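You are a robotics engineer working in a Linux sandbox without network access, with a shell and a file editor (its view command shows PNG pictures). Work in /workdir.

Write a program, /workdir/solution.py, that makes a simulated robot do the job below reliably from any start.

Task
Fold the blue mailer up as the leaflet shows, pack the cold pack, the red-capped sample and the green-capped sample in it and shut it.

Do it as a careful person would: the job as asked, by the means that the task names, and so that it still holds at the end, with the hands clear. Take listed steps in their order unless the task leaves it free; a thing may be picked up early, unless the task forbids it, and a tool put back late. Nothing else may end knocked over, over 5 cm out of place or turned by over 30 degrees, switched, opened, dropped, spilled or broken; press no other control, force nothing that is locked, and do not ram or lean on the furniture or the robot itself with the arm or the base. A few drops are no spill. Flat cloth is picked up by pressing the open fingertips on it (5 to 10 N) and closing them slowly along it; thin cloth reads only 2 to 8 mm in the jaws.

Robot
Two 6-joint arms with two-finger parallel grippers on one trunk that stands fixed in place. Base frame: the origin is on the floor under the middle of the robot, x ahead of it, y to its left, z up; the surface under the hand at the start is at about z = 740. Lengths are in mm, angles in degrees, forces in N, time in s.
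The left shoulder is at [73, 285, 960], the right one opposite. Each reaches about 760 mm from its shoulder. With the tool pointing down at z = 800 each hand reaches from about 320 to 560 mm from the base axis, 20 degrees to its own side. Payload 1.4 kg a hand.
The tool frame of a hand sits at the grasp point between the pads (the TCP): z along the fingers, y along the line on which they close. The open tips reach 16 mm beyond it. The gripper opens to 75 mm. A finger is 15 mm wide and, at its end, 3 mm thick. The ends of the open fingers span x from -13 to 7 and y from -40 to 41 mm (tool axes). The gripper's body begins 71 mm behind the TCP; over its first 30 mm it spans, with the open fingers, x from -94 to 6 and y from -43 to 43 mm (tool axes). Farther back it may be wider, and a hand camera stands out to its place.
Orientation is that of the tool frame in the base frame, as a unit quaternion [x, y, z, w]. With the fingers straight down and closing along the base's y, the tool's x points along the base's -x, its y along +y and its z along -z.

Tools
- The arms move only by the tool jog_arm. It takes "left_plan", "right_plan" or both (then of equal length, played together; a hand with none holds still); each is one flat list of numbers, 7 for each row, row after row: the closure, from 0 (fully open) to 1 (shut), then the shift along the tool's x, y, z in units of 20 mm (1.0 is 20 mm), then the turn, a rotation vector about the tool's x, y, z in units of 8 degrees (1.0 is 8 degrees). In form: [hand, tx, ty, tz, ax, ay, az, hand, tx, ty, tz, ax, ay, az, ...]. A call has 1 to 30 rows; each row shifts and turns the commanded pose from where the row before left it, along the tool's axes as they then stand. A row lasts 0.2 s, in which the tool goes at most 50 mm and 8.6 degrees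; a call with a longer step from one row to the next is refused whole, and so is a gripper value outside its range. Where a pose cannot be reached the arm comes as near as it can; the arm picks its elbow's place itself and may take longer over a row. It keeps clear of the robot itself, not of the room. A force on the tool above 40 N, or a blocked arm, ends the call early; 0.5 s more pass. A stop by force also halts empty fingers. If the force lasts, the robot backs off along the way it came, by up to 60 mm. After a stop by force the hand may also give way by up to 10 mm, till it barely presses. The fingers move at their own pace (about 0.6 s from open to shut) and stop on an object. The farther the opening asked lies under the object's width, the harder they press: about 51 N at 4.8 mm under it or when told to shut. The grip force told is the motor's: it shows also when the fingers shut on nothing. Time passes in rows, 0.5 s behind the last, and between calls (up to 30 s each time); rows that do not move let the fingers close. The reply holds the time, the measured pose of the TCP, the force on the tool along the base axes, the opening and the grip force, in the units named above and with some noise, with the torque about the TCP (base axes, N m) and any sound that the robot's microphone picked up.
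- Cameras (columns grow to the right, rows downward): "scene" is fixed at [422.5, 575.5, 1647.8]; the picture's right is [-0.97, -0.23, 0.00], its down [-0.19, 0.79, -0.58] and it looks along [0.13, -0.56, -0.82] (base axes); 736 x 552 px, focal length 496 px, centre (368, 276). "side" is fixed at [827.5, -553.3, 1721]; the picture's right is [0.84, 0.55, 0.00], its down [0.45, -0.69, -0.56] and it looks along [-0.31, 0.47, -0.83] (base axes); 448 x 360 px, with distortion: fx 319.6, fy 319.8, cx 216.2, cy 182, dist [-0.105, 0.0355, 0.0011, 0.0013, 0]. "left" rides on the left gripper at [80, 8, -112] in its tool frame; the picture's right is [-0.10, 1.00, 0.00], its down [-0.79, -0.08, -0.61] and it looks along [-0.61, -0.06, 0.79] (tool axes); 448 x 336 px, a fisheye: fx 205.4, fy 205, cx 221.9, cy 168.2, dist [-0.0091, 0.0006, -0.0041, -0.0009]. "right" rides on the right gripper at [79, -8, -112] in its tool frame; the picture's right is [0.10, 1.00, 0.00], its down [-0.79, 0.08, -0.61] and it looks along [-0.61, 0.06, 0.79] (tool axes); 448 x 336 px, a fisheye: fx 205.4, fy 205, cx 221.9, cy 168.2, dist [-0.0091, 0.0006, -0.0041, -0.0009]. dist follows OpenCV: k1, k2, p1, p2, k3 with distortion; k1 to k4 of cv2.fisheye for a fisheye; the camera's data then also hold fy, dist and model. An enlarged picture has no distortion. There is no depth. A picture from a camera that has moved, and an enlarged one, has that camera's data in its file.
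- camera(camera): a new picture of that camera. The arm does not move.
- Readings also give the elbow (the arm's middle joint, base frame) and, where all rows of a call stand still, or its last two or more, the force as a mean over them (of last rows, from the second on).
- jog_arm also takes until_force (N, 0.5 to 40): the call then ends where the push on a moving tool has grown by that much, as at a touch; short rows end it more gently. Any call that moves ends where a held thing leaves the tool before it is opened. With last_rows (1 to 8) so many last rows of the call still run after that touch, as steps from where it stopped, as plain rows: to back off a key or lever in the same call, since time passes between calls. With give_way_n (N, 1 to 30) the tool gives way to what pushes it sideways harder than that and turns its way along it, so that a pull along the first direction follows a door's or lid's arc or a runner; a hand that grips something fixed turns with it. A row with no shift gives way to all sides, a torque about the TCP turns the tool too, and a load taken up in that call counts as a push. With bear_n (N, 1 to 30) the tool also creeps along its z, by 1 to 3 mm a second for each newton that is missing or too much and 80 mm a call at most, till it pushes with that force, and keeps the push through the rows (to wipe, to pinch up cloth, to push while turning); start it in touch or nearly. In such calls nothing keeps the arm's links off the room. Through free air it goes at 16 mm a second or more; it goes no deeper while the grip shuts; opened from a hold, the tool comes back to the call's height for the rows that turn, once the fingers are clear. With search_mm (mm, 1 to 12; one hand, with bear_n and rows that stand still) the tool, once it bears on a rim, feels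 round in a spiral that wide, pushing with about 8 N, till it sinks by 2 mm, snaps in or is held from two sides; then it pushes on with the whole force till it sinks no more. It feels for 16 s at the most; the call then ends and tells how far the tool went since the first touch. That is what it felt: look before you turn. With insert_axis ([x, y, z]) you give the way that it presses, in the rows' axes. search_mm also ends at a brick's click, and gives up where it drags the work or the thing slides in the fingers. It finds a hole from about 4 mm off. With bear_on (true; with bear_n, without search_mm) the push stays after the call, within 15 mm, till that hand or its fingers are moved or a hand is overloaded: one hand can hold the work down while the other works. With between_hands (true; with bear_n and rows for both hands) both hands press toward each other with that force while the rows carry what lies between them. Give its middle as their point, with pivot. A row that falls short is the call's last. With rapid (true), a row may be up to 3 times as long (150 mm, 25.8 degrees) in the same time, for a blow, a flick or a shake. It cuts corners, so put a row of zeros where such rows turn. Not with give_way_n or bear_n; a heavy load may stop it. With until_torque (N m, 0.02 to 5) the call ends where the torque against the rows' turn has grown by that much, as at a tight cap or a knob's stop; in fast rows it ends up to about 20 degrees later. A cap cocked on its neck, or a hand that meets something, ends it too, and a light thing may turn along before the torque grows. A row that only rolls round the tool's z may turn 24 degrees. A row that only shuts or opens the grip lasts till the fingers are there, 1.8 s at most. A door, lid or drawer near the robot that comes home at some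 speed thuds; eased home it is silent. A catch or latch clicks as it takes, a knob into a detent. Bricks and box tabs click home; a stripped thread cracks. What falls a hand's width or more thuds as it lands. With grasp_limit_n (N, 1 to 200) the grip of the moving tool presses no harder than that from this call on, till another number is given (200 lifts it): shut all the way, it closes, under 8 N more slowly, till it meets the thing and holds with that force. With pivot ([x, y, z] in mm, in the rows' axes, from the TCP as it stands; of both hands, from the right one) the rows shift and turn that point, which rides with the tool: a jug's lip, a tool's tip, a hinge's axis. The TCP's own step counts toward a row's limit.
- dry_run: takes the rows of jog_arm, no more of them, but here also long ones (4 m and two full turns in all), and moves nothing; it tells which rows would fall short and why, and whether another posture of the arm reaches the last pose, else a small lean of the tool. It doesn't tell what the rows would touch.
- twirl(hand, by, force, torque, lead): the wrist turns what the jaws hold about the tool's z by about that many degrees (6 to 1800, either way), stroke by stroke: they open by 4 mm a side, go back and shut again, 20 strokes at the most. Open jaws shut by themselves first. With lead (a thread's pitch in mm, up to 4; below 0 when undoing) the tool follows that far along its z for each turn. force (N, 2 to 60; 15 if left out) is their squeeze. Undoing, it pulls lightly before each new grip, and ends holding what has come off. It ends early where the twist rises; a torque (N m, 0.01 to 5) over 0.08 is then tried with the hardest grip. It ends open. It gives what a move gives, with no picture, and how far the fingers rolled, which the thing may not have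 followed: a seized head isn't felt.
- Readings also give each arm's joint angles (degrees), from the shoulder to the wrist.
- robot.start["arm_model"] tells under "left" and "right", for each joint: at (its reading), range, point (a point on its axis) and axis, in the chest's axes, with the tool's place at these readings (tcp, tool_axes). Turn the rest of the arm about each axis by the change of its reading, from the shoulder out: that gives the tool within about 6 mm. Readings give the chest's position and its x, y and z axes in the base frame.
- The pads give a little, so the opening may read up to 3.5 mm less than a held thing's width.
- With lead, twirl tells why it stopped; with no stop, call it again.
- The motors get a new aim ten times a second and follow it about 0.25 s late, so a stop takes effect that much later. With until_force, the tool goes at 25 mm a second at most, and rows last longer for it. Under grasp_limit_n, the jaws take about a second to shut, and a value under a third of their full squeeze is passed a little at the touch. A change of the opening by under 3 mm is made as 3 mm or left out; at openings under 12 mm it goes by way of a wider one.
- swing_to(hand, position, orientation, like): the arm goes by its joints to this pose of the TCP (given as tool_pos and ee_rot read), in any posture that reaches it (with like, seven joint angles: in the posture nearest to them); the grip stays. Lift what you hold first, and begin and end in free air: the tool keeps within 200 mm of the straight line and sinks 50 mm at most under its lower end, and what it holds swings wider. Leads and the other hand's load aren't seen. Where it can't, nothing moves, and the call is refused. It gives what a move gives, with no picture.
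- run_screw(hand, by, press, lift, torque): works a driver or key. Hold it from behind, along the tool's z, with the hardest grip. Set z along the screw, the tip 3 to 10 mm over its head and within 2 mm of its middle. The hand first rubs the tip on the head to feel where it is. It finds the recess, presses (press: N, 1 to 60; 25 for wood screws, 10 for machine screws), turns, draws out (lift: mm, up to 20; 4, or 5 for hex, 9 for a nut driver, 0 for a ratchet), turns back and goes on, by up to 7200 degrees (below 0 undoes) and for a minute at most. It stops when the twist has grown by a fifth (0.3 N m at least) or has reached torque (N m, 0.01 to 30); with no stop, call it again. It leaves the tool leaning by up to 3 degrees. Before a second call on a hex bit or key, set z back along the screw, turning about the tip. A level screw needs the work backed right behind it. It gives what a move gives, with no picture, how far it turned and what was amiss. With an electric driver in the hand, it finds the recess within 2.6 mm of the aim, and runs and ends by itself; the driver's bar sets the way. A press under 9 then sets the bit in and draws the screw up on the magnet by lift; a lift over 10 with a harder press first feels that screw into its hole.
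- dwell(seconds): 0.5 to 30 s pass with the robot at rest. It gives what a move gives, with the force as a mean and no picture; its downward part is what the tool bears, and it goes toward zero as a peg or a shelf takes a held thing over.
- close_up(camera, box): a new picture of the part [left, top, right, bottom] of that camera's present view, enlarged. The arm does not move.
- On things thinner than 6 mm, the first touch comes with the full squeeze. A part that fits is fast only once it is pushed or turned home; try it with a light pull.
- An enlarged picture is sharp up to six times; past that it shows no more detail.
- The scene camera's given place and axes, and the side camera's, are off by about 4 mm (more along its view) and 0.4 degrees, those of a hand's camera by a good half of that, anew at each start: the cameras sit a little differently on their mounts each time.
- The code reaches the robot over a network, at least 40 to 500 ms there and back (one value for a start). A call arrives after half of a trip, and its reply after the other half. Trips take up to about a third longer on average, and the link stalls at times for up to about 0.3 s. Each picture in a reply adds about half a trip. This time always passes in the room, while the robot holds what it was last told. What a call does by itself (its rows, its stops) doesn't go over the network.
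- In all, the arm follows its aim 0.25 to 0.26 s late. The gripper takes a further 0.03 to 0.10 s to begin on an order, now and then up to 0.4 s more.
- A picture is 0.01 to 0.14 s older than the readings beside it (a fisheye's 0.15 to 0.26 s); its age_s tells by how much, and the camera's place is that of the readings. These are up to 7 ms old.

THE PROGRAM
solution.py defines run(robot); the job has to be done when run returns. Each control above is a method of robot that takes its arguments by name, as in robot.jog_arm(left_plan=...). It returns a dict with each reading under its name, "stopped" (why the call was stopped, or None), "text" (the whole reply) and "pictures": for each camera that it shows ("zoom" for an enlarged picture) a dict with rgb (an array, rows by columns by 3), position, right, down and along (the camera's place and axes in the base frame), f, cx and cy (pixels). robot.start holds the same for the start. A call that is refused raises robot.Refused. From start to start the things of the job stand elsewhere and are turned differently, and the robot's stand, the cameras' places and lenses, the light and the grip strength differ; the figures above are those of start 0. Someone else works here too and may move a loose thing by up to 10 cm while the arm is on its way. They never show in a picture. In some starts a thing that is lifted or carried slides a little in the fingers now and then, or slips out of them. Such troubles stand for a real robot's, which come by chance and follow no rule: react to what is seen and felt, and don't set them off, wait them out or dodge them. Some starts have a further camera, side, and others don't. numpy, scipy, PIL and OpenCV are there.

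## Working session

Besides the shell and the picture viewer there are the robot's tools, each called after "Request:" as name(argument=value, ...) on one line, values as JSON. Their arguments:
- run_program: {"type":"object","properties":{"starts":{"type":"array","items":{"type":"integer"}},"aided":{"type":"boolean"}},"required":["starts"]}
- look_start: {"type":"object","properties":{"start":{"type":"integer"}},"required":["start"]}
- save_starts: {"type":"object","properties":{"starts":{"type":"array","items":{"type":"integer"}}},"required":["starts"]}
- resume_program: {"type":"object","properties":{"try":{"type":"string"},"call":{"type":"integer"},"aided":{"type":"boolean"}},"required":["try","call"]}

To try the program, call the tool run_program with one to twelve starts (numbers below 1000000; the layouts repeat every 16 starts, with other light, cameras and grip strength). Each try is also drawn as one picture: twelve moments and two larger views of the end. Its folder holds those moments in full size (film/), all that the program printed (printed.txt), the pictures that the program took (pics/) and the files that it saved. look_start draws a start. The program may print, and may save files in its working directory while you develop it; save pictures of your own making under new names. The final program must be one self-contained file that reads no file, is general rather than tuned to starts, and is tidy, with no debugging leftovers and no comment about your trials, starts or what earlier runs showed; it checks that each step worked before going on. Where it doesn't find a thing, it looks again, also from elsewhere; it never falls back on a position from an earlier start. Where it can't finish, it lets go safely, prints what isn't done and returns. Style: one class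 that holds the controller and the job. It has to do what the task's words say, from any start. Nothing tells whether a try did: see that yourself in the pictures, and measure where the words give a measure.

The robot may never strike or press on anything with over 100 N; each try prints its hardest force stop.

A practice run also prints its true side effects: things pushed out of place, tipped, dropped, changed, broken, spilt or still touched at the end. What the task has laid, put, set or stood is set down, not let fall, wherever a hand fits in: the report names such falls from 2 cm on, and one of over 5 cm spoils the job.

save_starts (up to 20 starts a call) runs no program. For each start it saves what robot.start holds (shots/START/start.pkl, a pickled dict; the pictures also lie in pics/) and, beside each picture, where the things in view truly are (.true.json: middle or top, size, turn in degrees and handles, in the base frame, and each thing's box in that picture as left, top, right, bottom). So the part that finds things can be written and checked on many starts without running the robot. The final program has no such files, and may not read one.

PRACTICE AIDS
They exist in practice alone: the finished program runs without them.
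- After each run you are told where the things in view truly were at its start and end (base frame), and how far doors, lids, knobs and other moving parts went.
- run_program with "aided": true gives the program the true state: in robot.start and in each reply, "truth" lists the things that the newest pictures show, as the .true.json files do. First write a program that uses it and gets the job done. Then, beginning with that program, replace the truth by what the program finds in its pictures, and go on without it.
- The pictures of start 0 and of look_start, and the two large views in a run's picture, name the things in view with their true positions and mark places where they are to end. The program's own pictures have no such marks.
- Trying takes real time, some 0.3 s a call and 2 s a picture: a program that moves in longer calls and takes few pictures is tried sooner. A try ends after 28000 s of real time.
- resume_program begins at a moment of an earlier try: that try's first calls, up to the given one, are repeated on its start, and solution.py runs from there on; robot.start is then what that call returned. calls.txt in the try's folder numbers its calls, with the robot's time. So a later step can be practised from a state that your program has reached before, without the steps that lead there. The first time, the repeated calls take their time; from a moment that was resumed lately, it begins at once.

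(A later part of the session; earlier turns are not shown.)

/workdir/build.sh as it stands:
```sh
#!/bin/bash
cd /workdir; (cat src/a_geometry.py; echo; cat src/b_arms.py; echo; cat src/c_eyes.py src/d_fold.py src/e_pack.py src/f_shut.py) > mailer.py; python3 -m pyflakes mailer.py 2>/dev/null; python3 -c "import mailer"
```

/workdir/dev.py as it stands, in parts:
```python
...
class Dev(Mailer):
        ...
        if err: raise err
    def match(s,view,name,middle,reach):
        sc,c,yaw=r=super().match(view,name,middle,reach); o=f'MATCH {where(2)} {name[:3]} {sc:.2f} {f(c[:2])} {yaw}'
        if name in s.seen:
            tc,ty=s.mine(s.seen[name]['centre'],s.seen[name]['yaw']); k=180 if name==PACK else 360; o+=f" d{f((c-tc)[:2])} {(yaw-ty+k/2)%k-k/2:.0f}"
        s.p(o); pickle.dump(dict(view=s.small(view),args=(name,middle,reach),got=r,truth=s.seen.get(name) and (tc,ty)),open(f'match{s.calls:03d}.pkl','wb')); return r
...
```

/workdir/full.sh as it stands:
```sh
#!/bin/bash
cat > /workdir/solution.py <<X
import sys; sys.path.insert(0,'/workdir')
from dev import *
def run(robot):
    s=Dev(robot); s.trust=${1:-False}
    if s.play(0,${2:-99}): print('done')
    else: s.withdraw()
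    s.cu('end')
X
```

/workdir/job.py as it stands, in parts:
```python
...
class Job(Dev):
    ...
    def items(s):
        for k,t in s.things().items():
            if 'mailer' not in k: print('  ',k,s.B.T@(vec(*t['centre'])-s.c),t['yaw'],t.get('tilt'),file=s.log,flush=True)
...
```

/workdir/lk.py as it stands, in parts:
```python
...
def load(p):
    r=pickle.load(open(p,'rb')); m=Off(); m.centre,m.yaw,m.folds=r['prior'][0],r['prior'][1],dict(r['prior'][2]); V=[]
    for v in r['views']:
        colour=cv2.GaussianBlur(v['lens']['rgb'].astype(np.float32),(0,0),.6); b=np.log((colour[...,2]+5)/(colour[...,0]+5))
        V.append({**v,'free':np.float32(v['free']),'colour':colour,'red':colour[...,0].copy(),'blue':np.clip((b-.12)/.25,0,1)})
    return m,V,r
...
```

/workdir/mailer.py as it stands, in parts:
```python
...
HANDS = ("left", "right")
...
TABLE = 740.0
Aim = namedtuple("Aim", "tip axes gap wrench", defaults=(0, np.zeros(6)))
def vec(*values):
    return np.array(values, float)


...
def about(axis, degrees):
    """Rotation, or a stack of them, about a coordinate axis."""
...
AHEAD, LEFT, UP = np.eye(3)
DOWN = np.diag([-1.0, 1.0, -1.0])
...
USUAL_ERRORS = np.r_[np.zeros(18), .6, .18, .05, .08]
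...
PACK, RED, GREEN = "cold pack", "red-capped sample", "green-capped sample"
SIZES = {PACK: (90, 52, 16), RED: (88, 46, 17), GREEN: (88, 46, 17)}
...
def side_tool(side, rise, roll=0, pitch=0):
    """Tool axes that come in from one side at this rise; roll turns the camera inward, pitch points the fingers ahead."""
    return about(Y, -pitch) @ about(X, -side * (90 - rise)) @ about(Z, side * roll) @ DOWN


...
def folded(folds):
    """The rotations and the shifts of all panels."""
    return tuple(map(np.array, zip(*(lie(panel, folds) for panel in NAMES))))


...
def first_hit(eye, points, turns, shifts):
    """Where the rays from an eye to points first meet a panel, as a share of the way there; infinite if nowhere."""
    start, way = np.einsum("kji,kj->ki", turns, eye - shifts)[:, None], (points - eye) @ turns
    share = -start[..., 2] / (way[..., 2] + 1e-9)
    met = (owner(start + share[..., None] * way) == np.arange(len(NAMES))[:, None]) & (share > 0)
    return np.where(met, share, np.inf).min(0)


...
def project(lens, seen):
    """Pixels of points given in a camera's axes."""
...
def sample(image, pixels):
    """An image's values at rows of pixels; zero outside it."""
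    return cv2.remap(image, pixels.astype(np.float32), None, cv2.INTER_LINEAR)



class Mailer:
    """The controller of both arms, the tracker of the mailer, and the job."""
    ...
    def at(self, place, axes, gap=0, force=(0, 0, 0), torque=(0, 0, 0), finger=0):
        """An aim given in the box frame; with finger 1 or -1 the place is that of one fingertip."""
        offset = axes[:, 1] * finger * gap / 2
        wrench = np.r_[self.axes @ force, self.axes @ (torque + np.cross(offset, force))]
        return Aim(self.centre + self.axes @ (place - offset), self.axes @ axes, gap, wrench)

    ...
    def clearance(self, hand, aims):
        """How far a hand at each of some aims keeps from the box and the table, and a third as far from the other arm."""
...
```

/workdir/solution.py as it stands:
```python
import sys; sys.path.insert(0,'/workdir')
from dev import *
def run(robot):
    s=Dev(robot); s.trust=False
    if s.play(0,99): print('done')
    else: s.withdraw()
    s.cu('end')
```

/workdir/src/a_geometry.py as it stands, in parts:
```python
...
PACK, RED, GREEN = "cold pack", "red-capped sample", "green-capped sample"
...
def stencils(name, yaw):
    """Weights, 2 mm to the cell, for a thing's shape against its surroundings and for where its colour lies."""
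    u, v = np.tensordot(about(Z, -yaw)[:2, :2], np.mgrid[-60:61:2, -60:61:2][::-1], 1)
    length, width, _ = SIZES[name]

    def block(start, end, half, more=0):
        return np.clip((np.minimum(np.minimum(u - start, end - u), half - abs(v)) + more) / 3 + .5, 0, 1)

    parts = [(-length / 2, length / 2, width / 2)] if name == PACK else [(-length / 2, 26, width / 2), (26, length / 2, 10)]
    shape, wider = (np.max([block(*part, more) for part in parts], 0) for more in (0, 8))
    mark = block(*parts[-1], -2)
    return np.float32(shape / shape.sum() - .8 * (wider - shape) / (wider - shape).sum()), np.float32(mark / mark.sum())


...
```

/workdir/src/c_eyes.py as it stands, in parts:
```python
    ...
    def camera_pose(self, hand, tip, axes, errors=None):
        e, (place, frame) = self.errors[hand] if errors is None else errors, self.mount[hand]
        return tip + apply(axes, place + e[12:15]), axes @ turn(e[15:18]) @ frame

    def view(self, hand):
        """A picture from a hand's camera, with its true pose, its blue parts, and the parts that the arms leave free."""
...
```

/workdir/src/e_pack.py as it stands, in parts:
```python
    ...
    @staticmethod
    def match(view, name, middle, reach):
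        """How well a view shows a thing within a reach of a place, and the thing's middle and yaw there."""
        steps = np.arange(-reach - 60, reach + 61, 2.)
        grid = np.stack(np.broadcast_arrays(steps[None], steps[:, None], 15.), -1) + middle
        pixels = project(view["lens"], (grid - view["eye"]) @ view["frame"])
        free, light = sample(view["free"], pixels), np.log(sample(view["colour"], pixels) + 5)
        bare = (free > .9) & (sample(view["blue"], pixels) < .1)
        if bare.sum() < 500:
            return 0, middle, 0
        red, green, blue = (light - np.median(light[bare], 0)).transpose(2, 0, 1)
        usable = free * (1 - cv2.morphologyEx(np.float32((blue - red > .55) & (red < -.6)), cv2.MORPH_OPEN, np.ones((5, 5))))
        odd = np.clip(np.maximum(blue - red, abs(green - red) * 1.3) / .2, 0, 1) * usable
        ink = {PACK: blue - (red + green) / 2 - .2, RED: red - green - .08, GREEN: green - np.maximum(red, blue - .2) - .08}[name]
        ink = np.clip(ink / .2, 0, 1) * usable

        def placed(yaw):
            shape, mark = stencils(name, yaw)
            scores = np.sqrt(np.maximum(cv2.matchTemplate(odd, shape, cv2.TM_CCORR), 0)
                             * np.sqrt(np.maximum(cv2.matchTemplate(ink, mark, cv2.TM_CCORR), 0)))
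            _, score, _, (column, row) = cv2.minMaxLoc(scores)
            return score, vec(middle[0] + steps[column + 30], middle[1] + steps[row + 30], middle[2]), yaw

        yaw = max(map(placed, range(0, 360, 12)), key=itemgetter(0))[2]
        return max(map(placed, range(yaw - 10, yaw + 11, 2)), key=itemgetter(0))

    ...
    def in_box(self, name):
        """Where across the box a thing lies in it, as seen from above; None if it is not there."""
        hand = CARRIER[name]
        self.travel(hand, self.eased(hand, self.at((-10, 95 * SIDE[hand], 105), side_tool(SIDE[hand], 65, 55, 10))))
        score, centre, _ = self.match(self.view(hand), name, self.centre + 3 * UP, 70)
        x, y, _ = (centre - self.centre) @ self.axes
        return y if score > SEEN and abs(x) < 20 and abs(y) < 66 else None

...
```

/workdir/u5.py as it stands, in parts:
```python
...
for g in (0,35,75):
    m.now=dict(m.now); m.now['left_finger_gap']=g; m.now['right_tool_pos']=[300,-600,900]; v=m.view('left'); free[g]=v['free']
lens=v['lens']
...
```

```bash
cd /workdir; awk '$1>=795' runs/089_start0/log.txt | cut -c1-190; echo; awk '$1>=1065' runs/089_start10/log.txt | cut -c1-230
```

```text
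795 stow/put r[-5 -54 32] e[-2 -2 -3] g51
796 stow/put r[-6 -36 107] e[-3 1 -3] g51
804 in_box/travel r[-9 -95 104] e[1 0 -1] g0
804 MATCH stow/in_box red 0.72 [422 -153] 182 d[1 0] 1
804 LOOK pack/stow [0.90] d[0.4 -0.0] -0.2 ri 91/96
807 find/travel r[128 -337 135] e[1 3 -5] g75
807 MATCH pick/find gre 0.77 [547 -433] 60 d[14 0] -1
811 pick/travel r[110 -341 48] e[-0 4 -9] g75
811 MATCH stow/pick gre 0.74 [535 -431] 60 d[2 2] -1
812 pick/travel r[99 -339 48] e[-0 4 -9] g75
812 MATCH stow/pick gre 0.75 [535 -431] 60 d[2 2] -1
813 pick/travel r[103 -342 39] e[4 1 2] g67
815 stow/pick r[100 -341 6] e[1 2 -1] g67
817 stow/pick r[101 -341 4] e[2 2 -3] g46
818 wait 0.6 [0.0 45.5]
819 stow/pick r[96 -338 33] e[-2 4 -10] g46 gre[546 -419 776 62 1]
822 >> stopped in row 8 (right hand): the held thing left the tool; the commanded pose is now the measured one
824 stow/put l[13 288 148] e[0 1 -2] g0 r[-2 -165 46] e[1 -0 0] g0 gre[499 -347 748 33 0]
824 stow/put r[-2 -165 46] e[1 -0 0] g0
829 in_box/travel r[-9 -95 104] e[1 -0 -1] g0
829 MATCH stow/in_box gre 0.26 [429 -147] 164 d[-54 211] 132
829 LOOK pack/stow [0.90] d[0.3 -0.4] -0.3 ri 91/96
833 find/travel r[126 -335 139] e[-2 2 -1] g75
833 MATCH pick/find gre 0.85 [491 -359] 32 d[8 -1] -0
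836 pick/travel r[57 -266 54] e[1 0 -3] g75
836 MATCH stow/pick gre 0.70 [483 -357] 30 d[0 1] -2
838 pick/travel r[52 -264 40] e[4 -0 3] g66
839 stow/pick r[51 -263 10] e[3 -0 3] g66
841 stow/pick r[50 -264 8] e[2 -0 1] g46
842 wait 0.6 [0.0 45.9]
843 stow/pick r[47 -263 40] e[-1 1 -3] g46 gre[495 -346 781 33 1]
845 stow/put r[-4 -165 45] e[-1 -0 -1] g46 gre[440 -254 785 6 1]
846 stow/put r[-4 -165 98] e[-1 -0 -4] g46 gre[439 -253 839 6 1]
848 stow/put r[-4 -2 101] e[-1 0 -1] g46 gre[429 -91 841 6 0]
850 stow/put r[-3 -1 37] e[-0 1 1] g46 gre[429 -90 777 6 0]
851 stow/put r[-4 -2 11] e[-1 0 1] g46 gre[429 -91 752 6 0]
852 stow/put r[-3 -1 11] e[0 2 1] g51 col[430 -33 751 1 0] red[436 -147 751 -175 0]
853 wait 0.5 [0.0 51.1]
854 stow/put r[-5 -4 27] e[-2 -1 -3] g51
856 stow/put r[-3 -1 106] e[0 1 -4] g51
863 in_box/travel r[-10 -95 107] e[-0 -0 2] g0
863 MATCH stow/in_box gre 0.60 [449 -59] 272 d[32 42] -93
863 LOOK pack/stow [0.90] d[0.0 0.3] -0.3 
868 find/travel r[27 -5 205] e[-2 -1 2] g75 lid=-2
868 MATCH pick/find gre 0.47 [417 -100] 4 d[-0 1] -1
874 find/travel r[46 -371 141] e[1 -0 1] g75
874 MATCH pick/find gre 0.00 [283 -637] -10 d[-134 -536] -15
877 find/travel r[5 -230 139] e[-0 1 -1] g75
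877 MATCH pick/find gre 0.07 [347 -163] 278 d[-70 -62] -87
879 find/travel r[174 -330 139] e[-0 1 -1] g75
879 MATCH pick/find gre 0.00 [411 -592] -10 d[-6 -491] -15
882 find/travel r[64 -482 143] e[-1 -1 3] g75
882 MATCH pick/find gre 0.00 [308 -746] -10 d[-109 -645] -15
889 find/travel r[24 -1 202] e[-1 1 2] g75
889 MATCH pick/find gre 0.47 [418 -101] 4 d[1 0] -1
889 FAIL 7 RuntimeError('the green-capped sample is not found') [('pack', 1232), ('until', 780), ('stow', 1225), ('pick', 1168), ('find', 1147)]
892 withdraw/let_go l[2 305 173] e[1 1 2] g12
894 withdraw/let_go r[30 2 232] e[8 4 2] g75
895 park/travel l[14 286 148] e[1 1 -2] g12
899 park/travel r[-10 -287 153] e[2 -2 3] g75

1069 park/travel r[13 -283 147] e[-3 1 -3] g0
1069 LOOK pack [0.90] d[-0.6 -0.3] -0.1 lid -0/0? lfe 83/90 lt 86/79 li 91/100 rt 86/78 ri 91/101
1069 saved s8 430
1069 ==== 8 fold the wings
1076 fold_wings/travel l[65 160 185] e[1 1 1] g36
1081 fold_wings/travel r[64 -159 182] e[0 -0 -2] g36
1082 fold_wings l[64 138 150] e[0 2 -0] g36 r[65 -134 151] e[1 2 0] g36
1085 fold_wings l[65 137 149] e[1 1 -2] g2 r[65 -135 147] e[1 1 -3] g2
1087 wait 0.6 [2.4 2.4]
1090 fold_wings l[65 138 150] e[1 2 -1] g2 r[62 -134 147] e[-2 2 -3] g2 rw=-2 box[439 12 742 0 0] col[445 68 751 179 0] red[442 -45 752 -177 0] gre[444 9 752 -176 0]
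1090 LOOK fold_wings [0.74] d[1.4 -0.5] 0.2 lt 85/79 li 91/100 rt 85/78 ri 91/101
1098 fold_wings l[17 84 150] e[0 2 -2] g2 r[17 -80 148] e[0 1 -3] g2 lw=98 rw=97 box[442 14 742 0 0]
1102 fold_wings l[-23 82 97] e[-0 1 -3] g2 F[0 0 -1] r[-22 -80 98] e[1 1 -3] g2 F[0 0 -1] col[448 69 751 179 0]
1102 LOOK fold_wings [0.66 0.73] d[-0.9 0.3] 0.1 lid 41/-1? lfe 81/90 lw 92/97 lt 85/79 li 91/100 rw 92/97 rt 85/78 ri 91/101
1102 saved s9 442
1102 ==== 9 crease the lid
1106 crease_lid l[-25 82 97] e[-2 -1 -4] g2 F[0 0 -3] lw=96
1107 crease_lid/leave_wing r[-23 -87 98] e[0 1 -2] g2 rw=90
1110 leave_wing/let_go r[-66 -87 110] e[1 0 -2] g14 F=89 lid=40 rw=88
1112 crease_lid/leave_wing r[-66 -165 126] e[0 1 -1] g14
1116 crease_lid/travel r[-80 -58 234] e[0 0 -3] g39 B=91
1118 >> right hand out of reach, approached as far as the arm can: row 4 (row 4: the arm would meet the other arm; short by 7.0 mm and 0.0 degrees)
1118 crease_lid r[-60 -52 211] e[-12 -4 11] g39
1121 crease_lid/pinch r[-59 -51 211] e[-11 -3 11] g2 tuck=2
1122 wait 0.6 [2.4 2.0]
1124 >> right hand out of reach, approached as far as the arm can: row 2 (row 2: the arm would meet the other arm; short by 9.0 mm and 1.0 degrees)
1124 crease_lid r[-59 -50 210] e[-9 -2 11] g2 F[0 0 -3]
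1125 crease_lid/leave_wing l[-25 88 97] e[-2 1 -4] g2 lw=90
1128 leave_wing/let_go l[-66 89 110] e[1 2 -2] g14 lw=88
1130 crease_lid/leave_wing l[-66 167 126] e[1 0 -1] g14
1134 park/travel l[-5 286 149] e[1 1 -1] g14
1134 LOOK crease_lid [0.85] d[1.8 -2.4] 0.2 lid 41/40 lt 85/79 rt 85/78 ri 91/101
1140 crease_lid r[-103 -48 141] e[-8 0 10] g2 F[0 0 -3] lid=66 tuck=4 box[449 17 741 1 0] col[453 72 751 180 0] red[451 -42 751 -177 0] gre[452 13 751 -175 0]
1140 LOOK crease_lid [0.75] d[-0.6 -3.0] -0.3 lid 67/66 lfe 80/90 rt 85/78 ri 91/101
1145 press/travel l[45 116 98] e[1 1 2] g0
1148 anchor/press l[45 96 76] e[1 3 -3] g0 F[0 0 -16]
1152 crease_lid r[-55 -46 221] e[-3 2 39] g5 F[0 0 7] l[45 97 76] e[1 4 -3] g0 F[0 0 -16] lid=36 tuck=7 box[448 16 743 1 1] red[450 -42 754 -177 1]
1158 wait 5 [0.0 4.6]
1161 crease_lid r[-74 -49 198] e[-5 -1 24] g3 F[0 0 -1] l[44 96 76] e[0 3 -3] g0 F[0 0 -16] lid=45 box[448 16 741 0 0] red[449 -42 751 -177 0]
1164 crease_lid/let_go r[-115 -56 208] e[-5 1 18] g40 tuck=1
1170 park/travel r[-7 -283 163] e[-10 2 13] g40
1170 LOOK crease_lid [0.82] d[0.9 1.7] -0.1 lid 46/45 tuck 1/1 lfe 80/90 lt 85/80 li 91/100
1170 saved s10 469
1170 ==== 10 fold the tuck flap
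1175 >> stopped in row 7 (right hand): the arm was blocked; the commanded pose is now the measured one
1184 push/travel l[17 130 2] e[-26 41 -76] g0 F[0 0 -16] r[-104 63 199] e[2 -1 -0] g0 box[448 12 741 -1 0] col[452 69 751 179 0] red[449 -45 751 -178 0] gre[451 9 751 -176 0]
1184 push/travel r[-104 63 199] e[2 -1 -0] g0
1186 crease_tuck/push r[-86 62 190] e[2 -2 0] g0
1193 crease_tuck/push r[-41 64 90] e[18 0 9] g0 F[3 0 -1] l[4 128 2] e[-39 39 -77] g0 F[-3 -0 -16] lid=53 box[499 -4 741 -16 0] col[518 49 751 164 0] red[485 -64 751 168 0] gre[500 -9 751 169 0]
1197 wait 3 [0.0 0.0]
1201 crease_tuck/push r[-110 62 138] e[0 -2 -2] g0 l[9 130 2] e[-35 41 -77] g0 F[0 0 -16]
1206 park/travel r[6 -286 150] e[1 -2 -0] g0
1206 LOOK crease_tuck/push [0.39 0.86] d[0.3 0.9] 0.8 lid 53/53 tuck 9/2? lfe 78/90 lt 85/79 li 91/100 rt 85/78
1206 FAIL 10 RuntimeError('the right hand finds no free way to [392.  81. 916.]') [('crease_tuck', 1334), ('until', 780), ('push', 1325), ('travel', 540)]
1215 withdraw/let_go l[-47 131 89] e[-2 5 -9] g12
1218 withdraw/let_go r[16 -287 169] e[0 -0 -2] g12
1220 park/travel l[-82 275 145] e[-4 1 -5] g12
1222 park/travel r[79 -275 149] e[1 -1 -1] g12
```

```bash
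cd /workdir && grep -h MATCH runs/089_start{0,2,10}/log.txt | awk '{$1="";print}' | cut -c7- | tr '\n' ';' | cut -c1-3500; echo; cat > mk.py <<'E'
import pickle,glob,sys
from mailer import *
def loadm(p):
    r=pickle.load(open(p,'rb')); v=r['view']; colour=cv2.GaussianBlur(v['lens']['rgb'].astype(np.float32),(0,0),.6); b=np.log((colour[...,2]+5)/(colour[...,0]+5))
    return {**v,'free':np.float32(v['free']),'colour':colour,'red':colour[...,0].copy(),'blue':np.clip((b-.12)/.25,0,1)},r
E
ls runs/089_start0/match*; python3 - <<'E'
from mk import *
fs=sorted(glob.glob('runs/089_start0/match*'))
ims=[loadm(p)[0]['lens']['rgb'][...,::-1] for p in fs]
sel=[ims[i] for i in (5,8,15,16,-1,14)]
cv2.imwrite('/tmp/a.png',(255*(np.vstack([np.hstack(sel[:3]),np.hstack(sel[3:])])/255)**.7).astype('u1'))
E
```

```text
 survey/find col 0.67 [471 334] 32 d[0 2] -0; survey/find red 0.81 [418 -507] 158 d[-2 0] 2; survey/find gre 0.46 [514 -459] 28 d[-19 -26] -33; survey/find gre 0.52 [520 -414] 22 d[-12 19] -39; survey/find gre 0.82 [535 -433] 62 d[2 0] 1; pick/find col 0.69 [469 334] 32 d[-2 2] -0; stow/pick col 0.63 [471 334] 32 d[0 2] -0; stow/in_box col 0.61 [426 -43] 4 d[7 2] 3; pick/find red 0.80 [420 -509] 158 d[-0 -2] 2; stow/pick red 0.69 [418 -507] 158 d[-2 0] 2; stow/in_box red 0.72 [422 -153] 182 d[1 0] 1; pick/find gre 0.77 [547 -433] 60 d[14 0] -1; stow/pick gre 0.74 [535 -431] 60 d[2 2] -1; stow/pick gre 0.75 [535 -431] 60 d[2 2] -1; stow/in_box gre 0.26 [429 -147] 164 d[-54 211] 132; pick/find gre 0.85 [491 -359] 32 d[8 -1] -0; stow/pick gre 0.70 [483 -357] 30 d[0 1] -2; stow/in_box gre 0.60 [449 -59] 272 d[32 42] -93; pick/find gre 0.47 [417 -100] 4 d[-0 1] -1; pick/find gre 0.00 [283 -637] -10 d[-134 -536] -15; pick/find gre 0.07 [347 -163] 278 d[-70 -62] -87; pick/find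 gre 0.00 [411 -592] -10 d[-6 -491] -15; pick/find gre 0.00 [308 -746] -10 d[-109 -645] -15; pick/find gre 0.47 [418 -101] 4 d[1 0] -1; survey/find col 0.70 [350 425] 158 d[-1 3] -0; survey/find red 0.48 [269 -377] 152 d[-0 0] -1; survey/find red 0.77 [270 -377] 152 d[0 0] -1; survey/find gre 0.88 [379 -421] 182 d[-2 1] 1; pick/find col 0.73 [348 425] 158 d[-3 3] -0; stow/pick col 0.72 [322 481] 160 d[-1 -2] -0; stow/pick col 0.69 [318 487] 160 d[-5 4] -0; pick/find col 0.70 [318 489] 90 d[-3 2] -0; stow/pick col 0.69 [320 491] 90 d[-1 4] -0; stow/in_box col 0.69 [390 -5] 2 d[3 -0] 1; pick/find red 0.85 [268 -377] 154 d[-2 0] 1; stow/pick red 0.67 [268 -377] 154 d[-2 0] 1; pick/find red 0.83 [266 -377] 90 d[-1 0] 1; stow/pick red 0.63 [266 -365] 90 d[-1 12] 1; stow/pick red 0.68 [266 -365] 90 d[-1 12] 1; stow/in_box red 0.84 [401 -112] 186 d[-1 2] 3; pick/find gre 0.86 [381 -423] 180 d[-0 -1] -1; stow/pick gre 0.77 [379 -421] 182 d[-2 1] 1; stow/in_box gre 0.64 [390 -70] 164 d[-3 -11] -17; survey/find col 0.69 [342 463] 174 d[-1 0] 0; survey/find red 0.52 [277 -267] 226 d[3 0] 4; survey/find red 0.79 [274 -268] 220 d[-0 -1] -2; survey/find gre 0.80 [387 -351] 264 d[-2 -2] 0; pick/find col 0.69 [340 463] -6 d[-3 0] 0; stow/pick col 0.71 [340 463] -6 d[-3 0] 0; stow/in_box col 0.68 [418 116] -4 d[1 -0] -1; pick/find red 0.82 [272 -268] 224 d[-2 -1] 2; stow/pick red 0.77 [272 -268] 224 d[-2 -1] 2; pick/find red 0.81 [270 -266] 268 d[-2 -1] 0; stow/pick red 0.81 [272 -266] 268 d[-0 -1] 0; stow/in_box red 0.76 [406 6] 178 d[-1 0] 1; pick/find gre 0.86 [389 -351] 264 d[-0 -2] 0; stow/pick gre 0.75 [391 -353] 262 d[2 -4] -2; stow/in_box gre 0.60 [410 48] 170 d[-2 -9] -11;

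runs/089_start0/match058.pkl
runs/089_start0/match060.pkl
runs/089_start0/match062.pkl
runs/089_start0/match064.pkl
runs/089_start0/match066.pkl
runs/089_start0/match356.pkl
runs/089_start0/match358.pkl
runs/089_start0/match374.pkl
runs/089_start0/match379.pkl
runs/089_start0/match381.pkl
runs/089_start0/match397.pkl
runs/089_start0/match401.pkl
runs/089_start0/match403.pkl
runs/089_start0/match405.pkl
runs/089_start0/match414.pkl
runs/089_start0/match418.pkl
runs/089_start0/match420.pkl
runs/089_start0/match436.pkl
runs/089_start0/match440.pkl
runs/089_start0/match442.pkl
runs/089_start0/match444.pkl
runs/089_start0/match446.pkl
runs/089_start0/match448.pkl
runs/089_start0/match450.pkl
```

View /tmp/a.png

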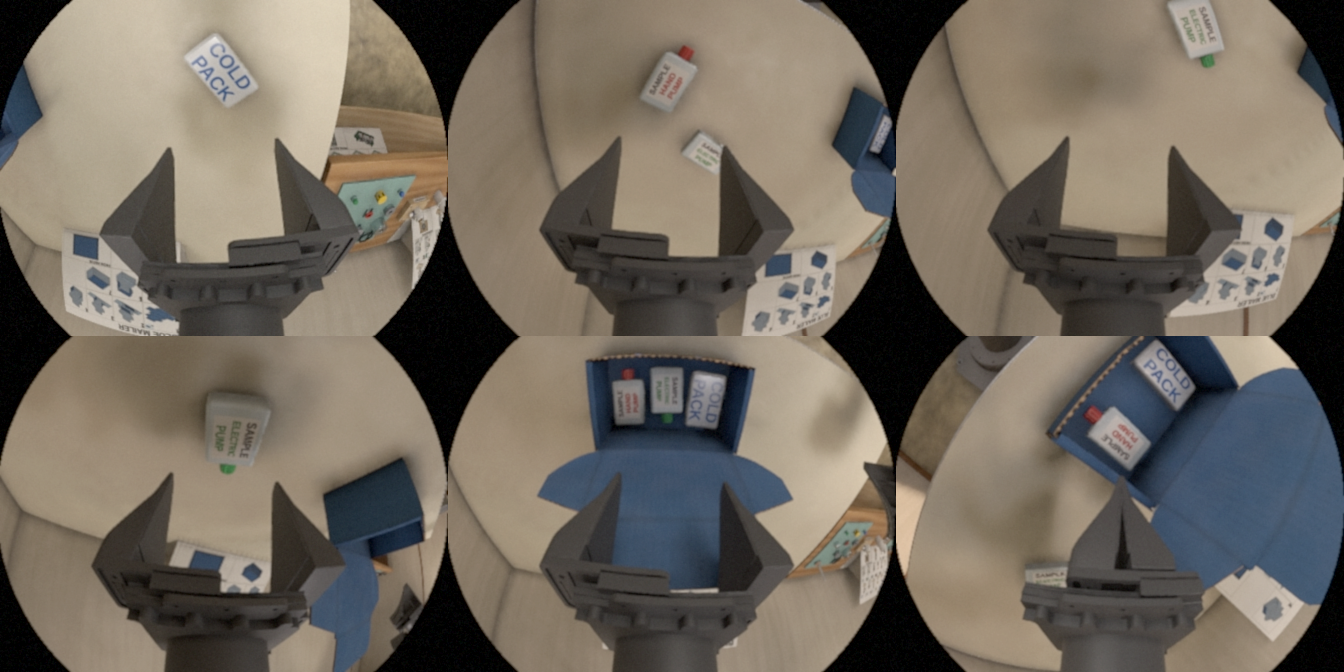

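```bash
cd /workdir && cat > u8.py <<'E'
from mk import *
def maps(view,middle,reach,op):
    steps=np.arange(-reach-60,reach+61,2.)
    grid=np.stack(np.broadcast_arrays(steps[None],steps[:,None],15.),-1)+middle
    pixels=project(view["lens"],(grid-view["eye"])@view["frame"]); col=sample(view["colour"],pixels)
    free,light=sample(view["free"],pixels),np.log(col+5)
    bare=(free>.9)&(sample(view["blue"],pixels)<.1)
    red,green,blue=(light-np.median(light[bare],0)).transpose(2,0,1)
    return [col[...,::-1]*1.4]+[np.repeat(x[...,None],3,2)*255 for x in (np.clip((blue-red)/1.5,0,1),np.clip(1+red/2.5,0,1),np.clip((green-np.maximum(red,blue-.2)-.08)/.2,0,1),np.clip((red-green-.08)/.2,0,1),np.clip((blue-(red+green)/2-.2)/.2,0,1))]
rows=[]
for p in ['runs/089_start0/match436.pkl',sorted(glob.glob('runs/089_start2/match*'))[-1],sorted(glob.glob('runs/089_start10/match*'))[-1],sorted(glob.glob('runs/088_start6/match*'))[-1]]:
    v,r=loadm(p); rows.append(np.hstack(maps(v,r['args'][1],60,5)))
cv2.imwrite('/tmp/a.png',cv2.resize(np.clip(np.vstack(rows),0,255).astype('u1'),None,fx=2,fy=2))
E
python3 u8.py; cat > u9.py <<'E'
from u1 import *
import itertools
m,t=load(6); m.errors={h:USUAL_ERRORS.copy() for h in HANDS}
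m.now=dict(m.now); m.now['left_finger_gap']=0; m.now['right_tool_pos']=[300,-600,900]; v=m.view('left'); lens=v['lens']
def both(**k): return {(n.replace('_',' '),s):a for n,a in k.items() for s in(1,-1)}
m.folds={**m.folds,'front':89,'back':89,**both(front_ear=90,back_ear=90,outer=90,top=90,inner=90)}; T,sh=folded(m.folds)
P=np.mgrid[-55:56:10,-86:87:10,15:16].reshape(3,-1).T.astype(float); res=[]; m.goal['right']=Aim(vec(400,-400,900),DOWN)
for x,y,z,rise,roll,pitch in itertools.product((-30,-15,0),(50,75,100,125),(100,120,140),(60,70,80,90),(40,60,80,100),(0,10,20)):
    R=side_tool(1,rise,roll,pitch); eye,frame=m.camera_pose('left',vec(x,y,z),R); px=project(lens,(P-eye)@frame)
    sc=((sample(v['free'],px[None])[0]>.9)&(first_hit(eye,P,T,sh)>1)).mean()
    if sc<.9: continue
    room=min(m.room('left',Aim(vec(cx+x,cy+y,TABLE+z),R)) for cx,cy in((385,60),(385,-60),(440,0),(440,90),(440,-90)))
    m.centre=vec(415,0,TABLE); c=m.clearance('left',[m.at((x,y,z),R)])[0]
    if room>8 and c>18: res.append((round(sc,2),round(room),round(c),(x,y,z,rise,roll,pitch),eye.round()))
res.sort(key=lambda r:(-r[0],r[4][2]))
for r in res[:12]: print(r)
E
python3 u9.py
```

```text
(np.float64(1.0), 29, 23, (-30, 100, 100, 70, 60, 0), array([-76.,  83., 242.]))
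(np.float64(1.0), 10, 22, (-30, 100, 100, 60, 80, 10), array([-77.,  98., 243.]))
(np.float64(1.0), 10, 22, (-30, 100, 100, 60, 80, 0), array([-51.,  98., 249.]))
(np.float64(1.0), 11, 22, (-15, 100, 100, 60, 80, 0), array([-36.,  98., 249.]))
(np.float64(1.0), 28, 23, (-15, 125, 120, 80, 40, 0), array([-80., 103., 254.]))
(np.float64(1.0), 23, 23, (-30, 75, 120, 80, 60, 0), array([-76.,  34., 257.]))
(np.float64(1.0), 29, 33, (-30, 100, 120, 70, 60, 0), array([-76.,  83., 262.]))
(np.float64(1.0), 30, 24, (-15, 100, 120, 70, 60, 0), array([-61.,  83., 262.]))
(np.float64(1.0), 10, 41, (-30, 100, 120, 60, 80, 10), array([-77.,  98., 263.]))
(np.float64(1.0), 11, 41, (-15, 100, 120, 60, 80, 10), array([-62.,  98., 263.]))
(np.float64(1.0), 12, 36, (0, 100, 120, 60, 80, 10), array([-47.,  98., 263.]))
(np.float64(1.0), 9, 20, (-30, 50, 140, 90, 60, 0), array([-76., -14., 268.]))
```

View /tmp/a.png

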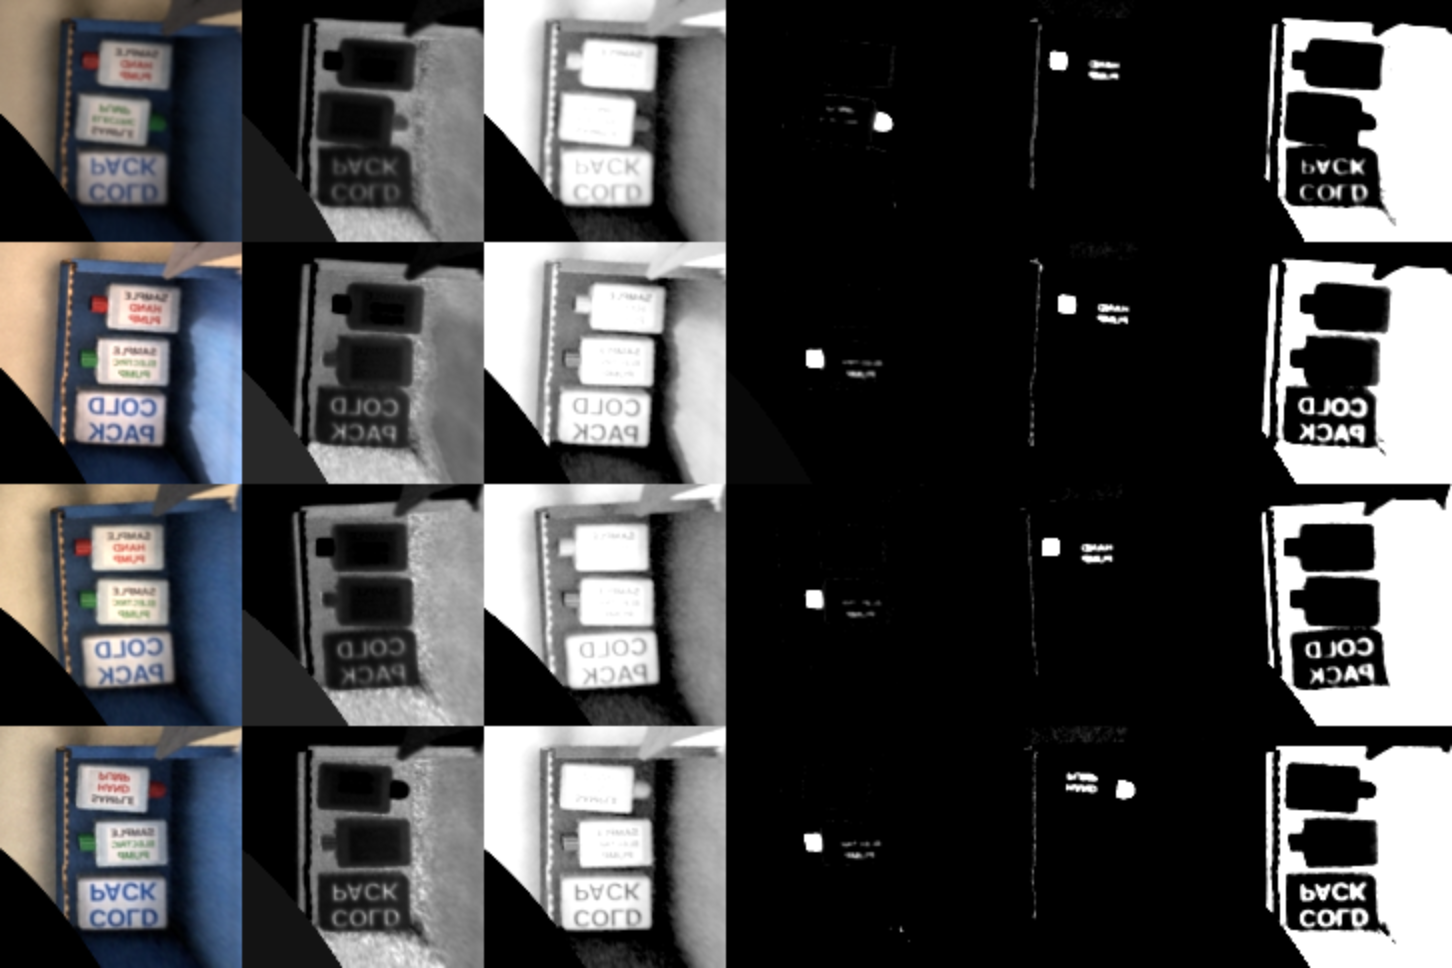

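```bash
cd /workdir && python3 - <<'E'
def sub(p,a,b):
    s=open(p).read(); assert s.count(a)==1,(p,a,s.count(a)); open(p,'w').write(s.replace(a,b))
sub('src/e_pack.py','''        usable = free * (1 - cv2.morphologyEx(np.float32((blue - red > .55) & (red < -.6)), cv2.MORPH_OPEN, np.ones((5, 5))))
''','''        card = np.float32((blue - red > .5) & (blue - green > .15) & (red < -.3))
        usable = free * (1 - cv2.morphologyEx(card, cv2.MORPH_OPEN, np.ones((5, 5) if name == PACK else (1, 1))))
''')
sub('src/a_geometry.py','for more in (0, 8))','for more in (0, 6))')
E
./build.sh; cat >> mk.py <<'E'
if __name__=='__main__':
    for d in sorted(sum((glob.glob('runs/'+g) for g in sys.argv[1].split()),[])):
        o=d[5:]+': '
        for p in sorted(glob.glob(d+'/match*')):
            v,r=loadm(p); n=r['args'][0]; sc,c,yaw=Mailer.match(v,*r['args']); k=180 if n==PACK else 360
            o+=f"{p[-7:-4]}{n[0]}{'B' if r['args'][2]<=70 else ''} {sc:.2f}"
            if r['truth']: tc,ty=r['truth']; o+=f"({norm((c-tc)[:2]):.0f},{abs((yaw-ty+k/2)%k-k/2):.0f})"
            o+='; '
        print(o)
E
python3 mk.py '088* 089*'
```

```text
088_start6: 294c 0.69(1,2); 296c 0.69(1,2); 312cB 0.66(3,2); 317r 0.81(3,1); 319r 0.73(3,1); 335rB 0.81(2,1); 339g 0.85(0,1); 341g 0.72(10,1); 357gB 0.80(2,1); 
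089_start0: 058c 0.66(2,0); 060r 0.79(2,2); 062g 0.45(32,33); 064g 0.52(23,39); 066g 0.79(2,1); 356c 0.68(3,0); 358c 0.63(2,0); 374cB 0.61(9,3); 379r 0.78(2,2); 381r 0.67(13,2); 397rB 0.73(1,1); 401g 0.72(14,1); 403g 0.72(3,1); 405g 0.74(3,1); 414gB 0.25(218,132); 418g 0.83(8,0); 420g 0.68(3,0); 436gB 0.58(53,89); 440g 0.90(2,1); 442g 0.00(553,15); 444g 0.07(94,87); 446g 0.00(491,15); 448g 0.00(655,15); 450g 0.89(6,1); 
089_start10: 058c 0.68(1,0); 060r 0.51(3,4); 062r 0.76(1,2); 064g 0.77(3,0); 351c 0.68(3,0); 353c 0.70(3,0); 369cB 0.68(1,1); 374r 0.80(2,2); 376r 0.76(2,2); 386r 0.79(2,0); 388r 0.79(1,0); 404rB 0.77(1,1); 408g 0.84(2,0); 410g 0.73(5,2); 427gB 0.65(1,1); 
089_start2: 058c 0.69(3,0); 060r 0.48(0,1); 062r 0.75(1,1); 064g 0.86(2,1); 313c 0.72(4,0); 315c 0.70(2,0); 317c 0.68(6,0); 328c 0.69(3,0); 331c 0.69(4,0); 347cB 0.68(4,1); 352r 0.83(2,1); 354r 0.66(2,1); 364r 0.81(1,1); 366r 0.63(12,1); 368r 0.68(12,1); 384rB 0.83(2,1); 388g 0.84(1,1); 390g 0.75(1,1); 406gB 0.69(1,3); 
```

```bash
cd /workdir && cat > u8.py <<'E'
from mk import *
def maps(view,name,middle,reach,r):
    steps=np.arange(-120,121,2.)
    grid=np.stack(np.broadcast_arrays(steps[None],steps[:,None],15.),-1)+middle
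    pixels=project(view["lens"],(grid-view["eye"])@view["frame"]); col=sample(view["colour"],pixels)
    free,light=sample(view["free"],pixels),np.log(col+5)
    bare=(free>.9)&(sample(view["blue"],pixels)<.1)
    red,green,blue=(light-np.median(light[bare],0)).transpose(2,0,1)
    card = np.float32((blue - red > .5) & (blue - green > .15) & (red < -.3))
    usable = free * (1 - cv2.morphologyEx(card, cv2.MORPH_OPEN, np.ones((5, 5) if name == PACK else (1, 1))))
    odd = np.clip(np.maximum(blue - red, abs(green - red) * 1.3) / .2, 0, 1) * usable
    ink = {PACK: blue - (red + green) / 2 - .2, RED: red - green - .08, GREEN: green - np.maximum(red, blue - .2) - .08}[name]
    ink = np.clip(ink / .2, 0, 1) * usable
    out=[np.clip(x,0,255).astype('u1') for x in [col[...,::-1]*1.4]+[np.repeat(x[...,None],3,2)*255 for x in (odd,ink)]]
    out=[cv2.resize(o,None,fx=2,fy=2) for o in out]
    for (c,y),k in ((r['truth'],(0,255,0)),(Mailer.match(view,name,middle,reach)[1:],(0,0,255))):
        L,W,_=SIZES[name]; P=c+vec([-L/2,-W/2,0],[L/2,-W/2,0],[L/2,W/2,0],[-L/2,W/2,0])@about(Z,y).T
        cv2.polylines(out[1],[((P-middle)[:,:2]+121).astype(np.int32)],True,k,1)
    return out
rows=[]
for p in sys.argv[1:]:
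    v,r=loadm('runs/'+p+'.pkl'); rows.append(np.vstack(maps(v,*r['args'],r)))
cv2.imwrite('/tmp/a.png',np.hstack(rows))
E
python3 u8.py 089_start0/match{436,381,374,064} 089_start2/match366 088_start6/match341
```

```text
(no output)
```

View /tmp/a.png

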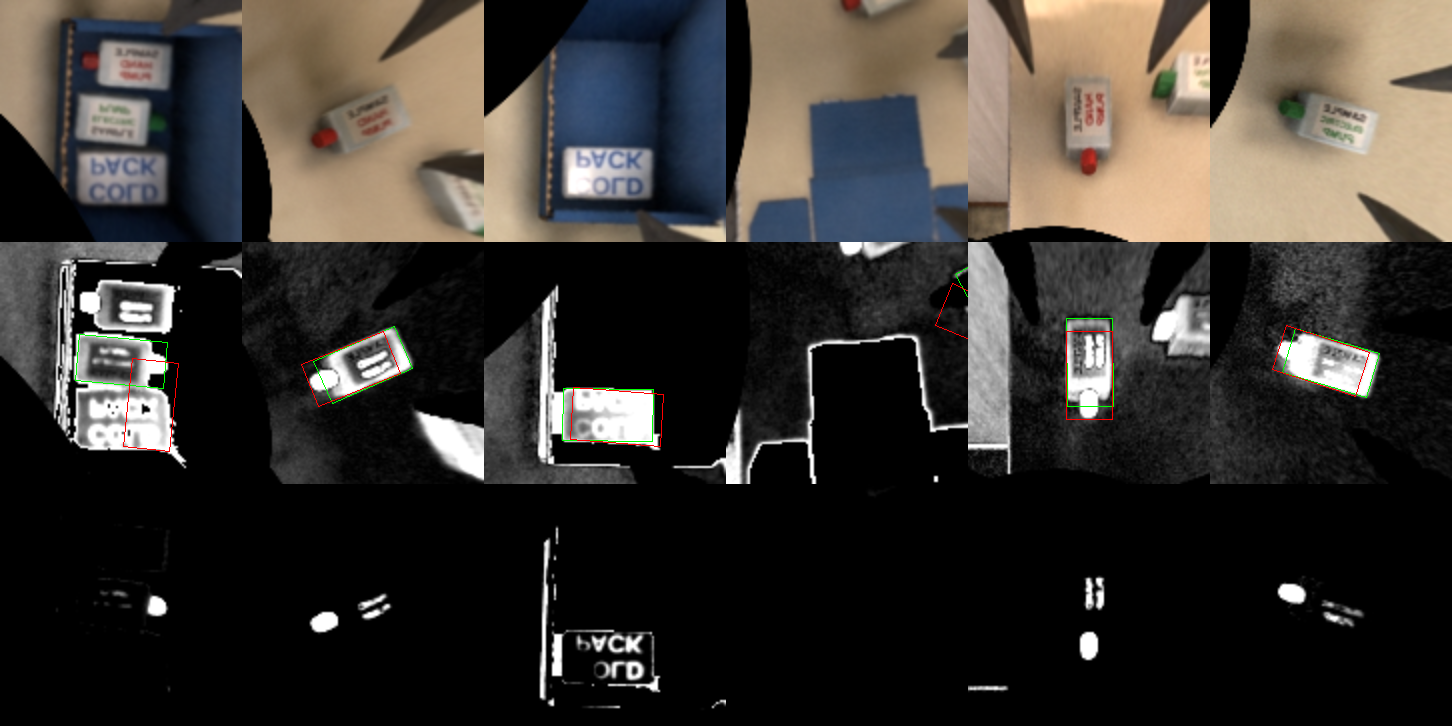

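```bash
cd /workdir && python3 - <<'E'
def sub(p,a,b):
    s=open(p).read(); assert s.count(a)==1,(p,a,s.count(a)); open(p,'w').write(s.replace(a,b))
sub('src/e_pack.py','def match(view, name, middle, reach):','def match(view, name, middle, reach, boxed=False):')
sub('src/e_pack.py','steps[:, None], 15.)','steps[:, None], 10.)')
sub('src/e_pack.py','''abs(green - red) * 1.3) / .2, 0, 1) * usable''','''abs(green - red) * 1.3) / .2, boxed, 1) * usable''')
sub('src/e_pack.py','self.centre + 3 * UP, 70)','self.centre + 3 * UP, 70, True)')
sub('mk.py',"Mailer.match(v,*r['args']); k","Mailer.match(v,*r['args'][:3],r['args'][2]<=70); k")
sub('dev.py','''    def match(s,view,name,middle,reach):
        sc,c,yaw=r=super().match(view,name,middle,reach)''','''    def match(s,view,name,middle,reach,boxed=False):
        sc,c,yaw=r=super().match(view,name,middle,reach,boxed)''')
E
./build.sh; python3 mk.py '088* 089*'
```

```text
088_start6: 294c 0.70(1,2); 296c 0.69(6,2); 312cB 0.67(5,0); 317r 0.79(3,1); 319r 0.70(9,1); 335rB 0.90(4,1); 339g 0.82(2,1); 341g 0.71(8,1); 357gB 0.84(2,1); 
089_start0: 058c 0.65(4,0); 060r 0.77(0,2); 062g 0.46(28,33); 064g 0.53(21,39); 066g 0.76(4,1); 356c 0.69(2,0); 358c 0.63(9,0); 374cB 0.61(7,1); 379r 0.76(2,0); 381r 0.68(9,2); 397rB 0.86(3,1); 401g 0.69(15,7); 403g 0.69(12,1); 405g 0.70(11,1); 414gB 0.29(217,130); 418g 0.82(8,0); 420g 0.64(8,0); 436gB 0.76(4,3); 440g 0.88(4,1); 442g 0.00(553,15); 444g 0.06(91,87); 446g 0.00(491,15); 448g 0.00(655,15); 450g 0.87(8,1); 
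089_start10: 058c 0.66(1,0); 060r 0.51(1,4); 062r 0.74(4,0); 064g 0.73(3,2); 351c 0.68(1,0); 353c 0.70(5,0); 369cB 0.67(3,1); 374r 0.78(1,0); 376r 0.72(2,2); 386r 0.76(4,0); 388r 0.74(7,2); 404rB 0.87(1,1); 408g 0.81(2,0); 410g 0.71(12,2); 427gB 0.77(1,1); 
089_start2: 058c 0.68(3,0); 060r 0.47(2,3); 062r 0.72(2,1); 064g 0.84(2,1); 313c 0.72(3,0); 315c 0.67(7,0); 317c 0.68(5,0); 328c 0.69(2,0); 331c 0.70(10,0); 347cB 0.69(3,1); 352r 0.81(2,1); 354r 0.66(2,1); 364r 0.79(1,1); 366r 0.65(8,1); 368r 0.70(8,1); 384rB 0.88(2,1); 388g 0.82(1,1); 390g 0.75(8,1); 406gB 0.76(1,1); 
```

```bash
cd /workdir && python3 - <<'E'
s=open('src/e_pack.py').read()
old=s[s.index('        """How well a view shows a thing'):s.index("        def placed(yaw):")]
new='''        """How well a view shows a thing within a reach of a place, and the thing's middle and yaw there. The view is
        mapped at three heights, since the thing's outline holds at all of them."""
        steps = np.arange(-reach - 60, reach + 61, 2.)
        grid = np.concatenate(np.stack(np.broadcast_arrays(steps, steps[:, None], vec(4, 9, 15)[:, None, None]), -1)) + middle
        pixels = project(view["lens"], (grid - view["eye"]) @ view["frame"])
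        free, light = sample(view["free"], pixels), np.log(sample(view["colour"], pixels) + 5)
        bare = (free > .9) & (sample(view["blue"], pixels) < .1)
        if bare.sum() < 1500:
            return 0, middle, 0
        red, green, blue = (light - np.median(light[bare], 0)).transpose(2, 0, 1)
        card = np.float32((blue - red > .5) & (blue - green > .15) & (red < -.3))
        usable = free * (1 - cv2.morphologyEx(card, cv2.MORPH_OPEN, np.ones((4, 4) if name == PACK else (1, 1))))
        odd = np.min(np.split(np.clip(np.maximum(blue - red, abs(green - red) * 1.3) / .2, boxed, 1) * usable, 3), 0)
        ink = {PACK: blue - (red + green) / 2 - .2, RED: red - green - .08, GREEN: green - np.maximum(red, blue - .2) - .08}[name]
        ink = np.split(np.clip(ink / .2, 0, 1) * usable, 3)[2 if name == PACK else 1]

'''
open('src/e_pack.py','w').write(s.replace(old,new))
E
./build.sh; python3 mk.py '088* 089*'
```

```text
088_start6: 294c 0.70(1,2); 296c 0.65(6,2); 312cB 0.69(5,2); 317r 0.79(3,1); 319r 0.65(7,1); 335rB 0.91(2,1); 339g 0.85(0,1); 341g 0.73(2,1); 357gB 0.93(2,1); 
089_start0: 058c 0.66(4,0); 060r 0.77(0,2); 062g 0.44(28,33); 064g 0.53(7,9); 066g 0.79(4,1); 356c 0.68(2,0); 358c 0.60(9,0); 374cB 0.69(4,1); 379r 0.76(2,0); 381r 0.62(2,0); 397rB 0.92(1,1); 401g 0.74(16,1); 403g 0.65(11,1); 405g 0.68(11,1); 414gB 0.29(214,30); 418g 0.84(8,0); 420g 0.59(5,0); 436gB 0.81(2,1); 440g 0.89(4,1); 442g 0.00(553,15); 444g 0.08(91,87); 446g 0.00(491,15); 448g 0.00(655,15); 450g 0.89(6,1); 
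089_start10: 058c 0.68(1,0); 060r 0.50(1,4); 062r 0.75(4,0); 064g 0.78(2,0); 351c 0.68(3,0); 353c 0.73(3,0); 369cB 0.73(4,1); 374r 0.79(1,0); 376r 0.72(2,2); 386r 0.78(4,0); 388r 0.78(1,0); 404rB 0.93(1,1); 408g 0.83(2,2); 410g 0.71(12,0); 427gB 0.86(1,1); 
089_start2: 058c 0.70(3,0); 060r 0.45(0,3); 062r 0.73(2,1); 064g 0.86(2,1); 313c 0.72(3,0); 315c 0.73(2,0); 317c 0.71(2,0); 328c 0.70(2,0); 331c 0.68(6,0); 347cB 0.76(4,1); 352r 0.81(2,1); 354r 0.64(2,1); 364r 0.79(1,1); 366r 0.56(4,1); 368r 0.61(4,1); 384rB 0.94(2,1); 388g 0.83(1,1); 390g 0.75(1,1); 406gB 0.85(1,1); 
```

```bash
cd /workdir && cat > u8.py <<'E'
from mk import *
import mailer
def maps(view,name,middle,reach,r):
    got=[]; real=cv2.matchTemplate
    def spy(a,*k): got.append(a); return real(a,*k)
    cv2.matchTemplate=spy; res=Mailer.match(view,name,middle,reach,reach<=70); cv2.matchTemplate=real
    n=len(got[0]); i,j=(((r['truth'][0]-middle)[:2]+reach+60)/2).astype(int); mid=middle+vec(2*i-reach-60,2*j-reach-60,0)
    steps=np.arange(-80,81,2.); grid=np.stack(np.broadcast_arrays(steps[None],steps[:,None],15.),-1)+mid
    col=sample(view['colour'],project(view["lens"],(grid-view["eye"])@view["frame"]))
    out=[col[...,::-1]*1.4]+[np.repeat(np.pad(x,40)[j:j+81,i:i+81,None],3,2)*255 for x in got[:2]]
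    out=[cv2.resize(np.clip(o,0,255).astype('u1'),None,fx=3,fy=3) for o in out]
    for (c,y),k in ((r['truth'],(0,255,0)),(res[1:],(0,0,255))):
        L,W,_=SIZES[name]; P=c+vec([-L/2,-W/2,0],[L/2,-W/2,0],[L/2,W/2,0],[-L/2,W/2,0])@about(Z,y).T
        for o in out[1:]: cv2.polylines(o,[(((P-mid)[:,:2]+81)*1.5).astype(np.int32)],True,k,1)
    return out
rows=[]
for p in sys.argv[1:]:
    v,r=loadm('runs/'+p+'.pkl'); rows.append(np.vstack(maps(v,*r['args'],r)))
cv2.imwrite('/tmp/a.png',np.hstack(rows))
E
python3 u8.py 089_start0/match{358,403,420} 089_start10/match410 088_start6/match{296,319}
```

```text
(no output)
```

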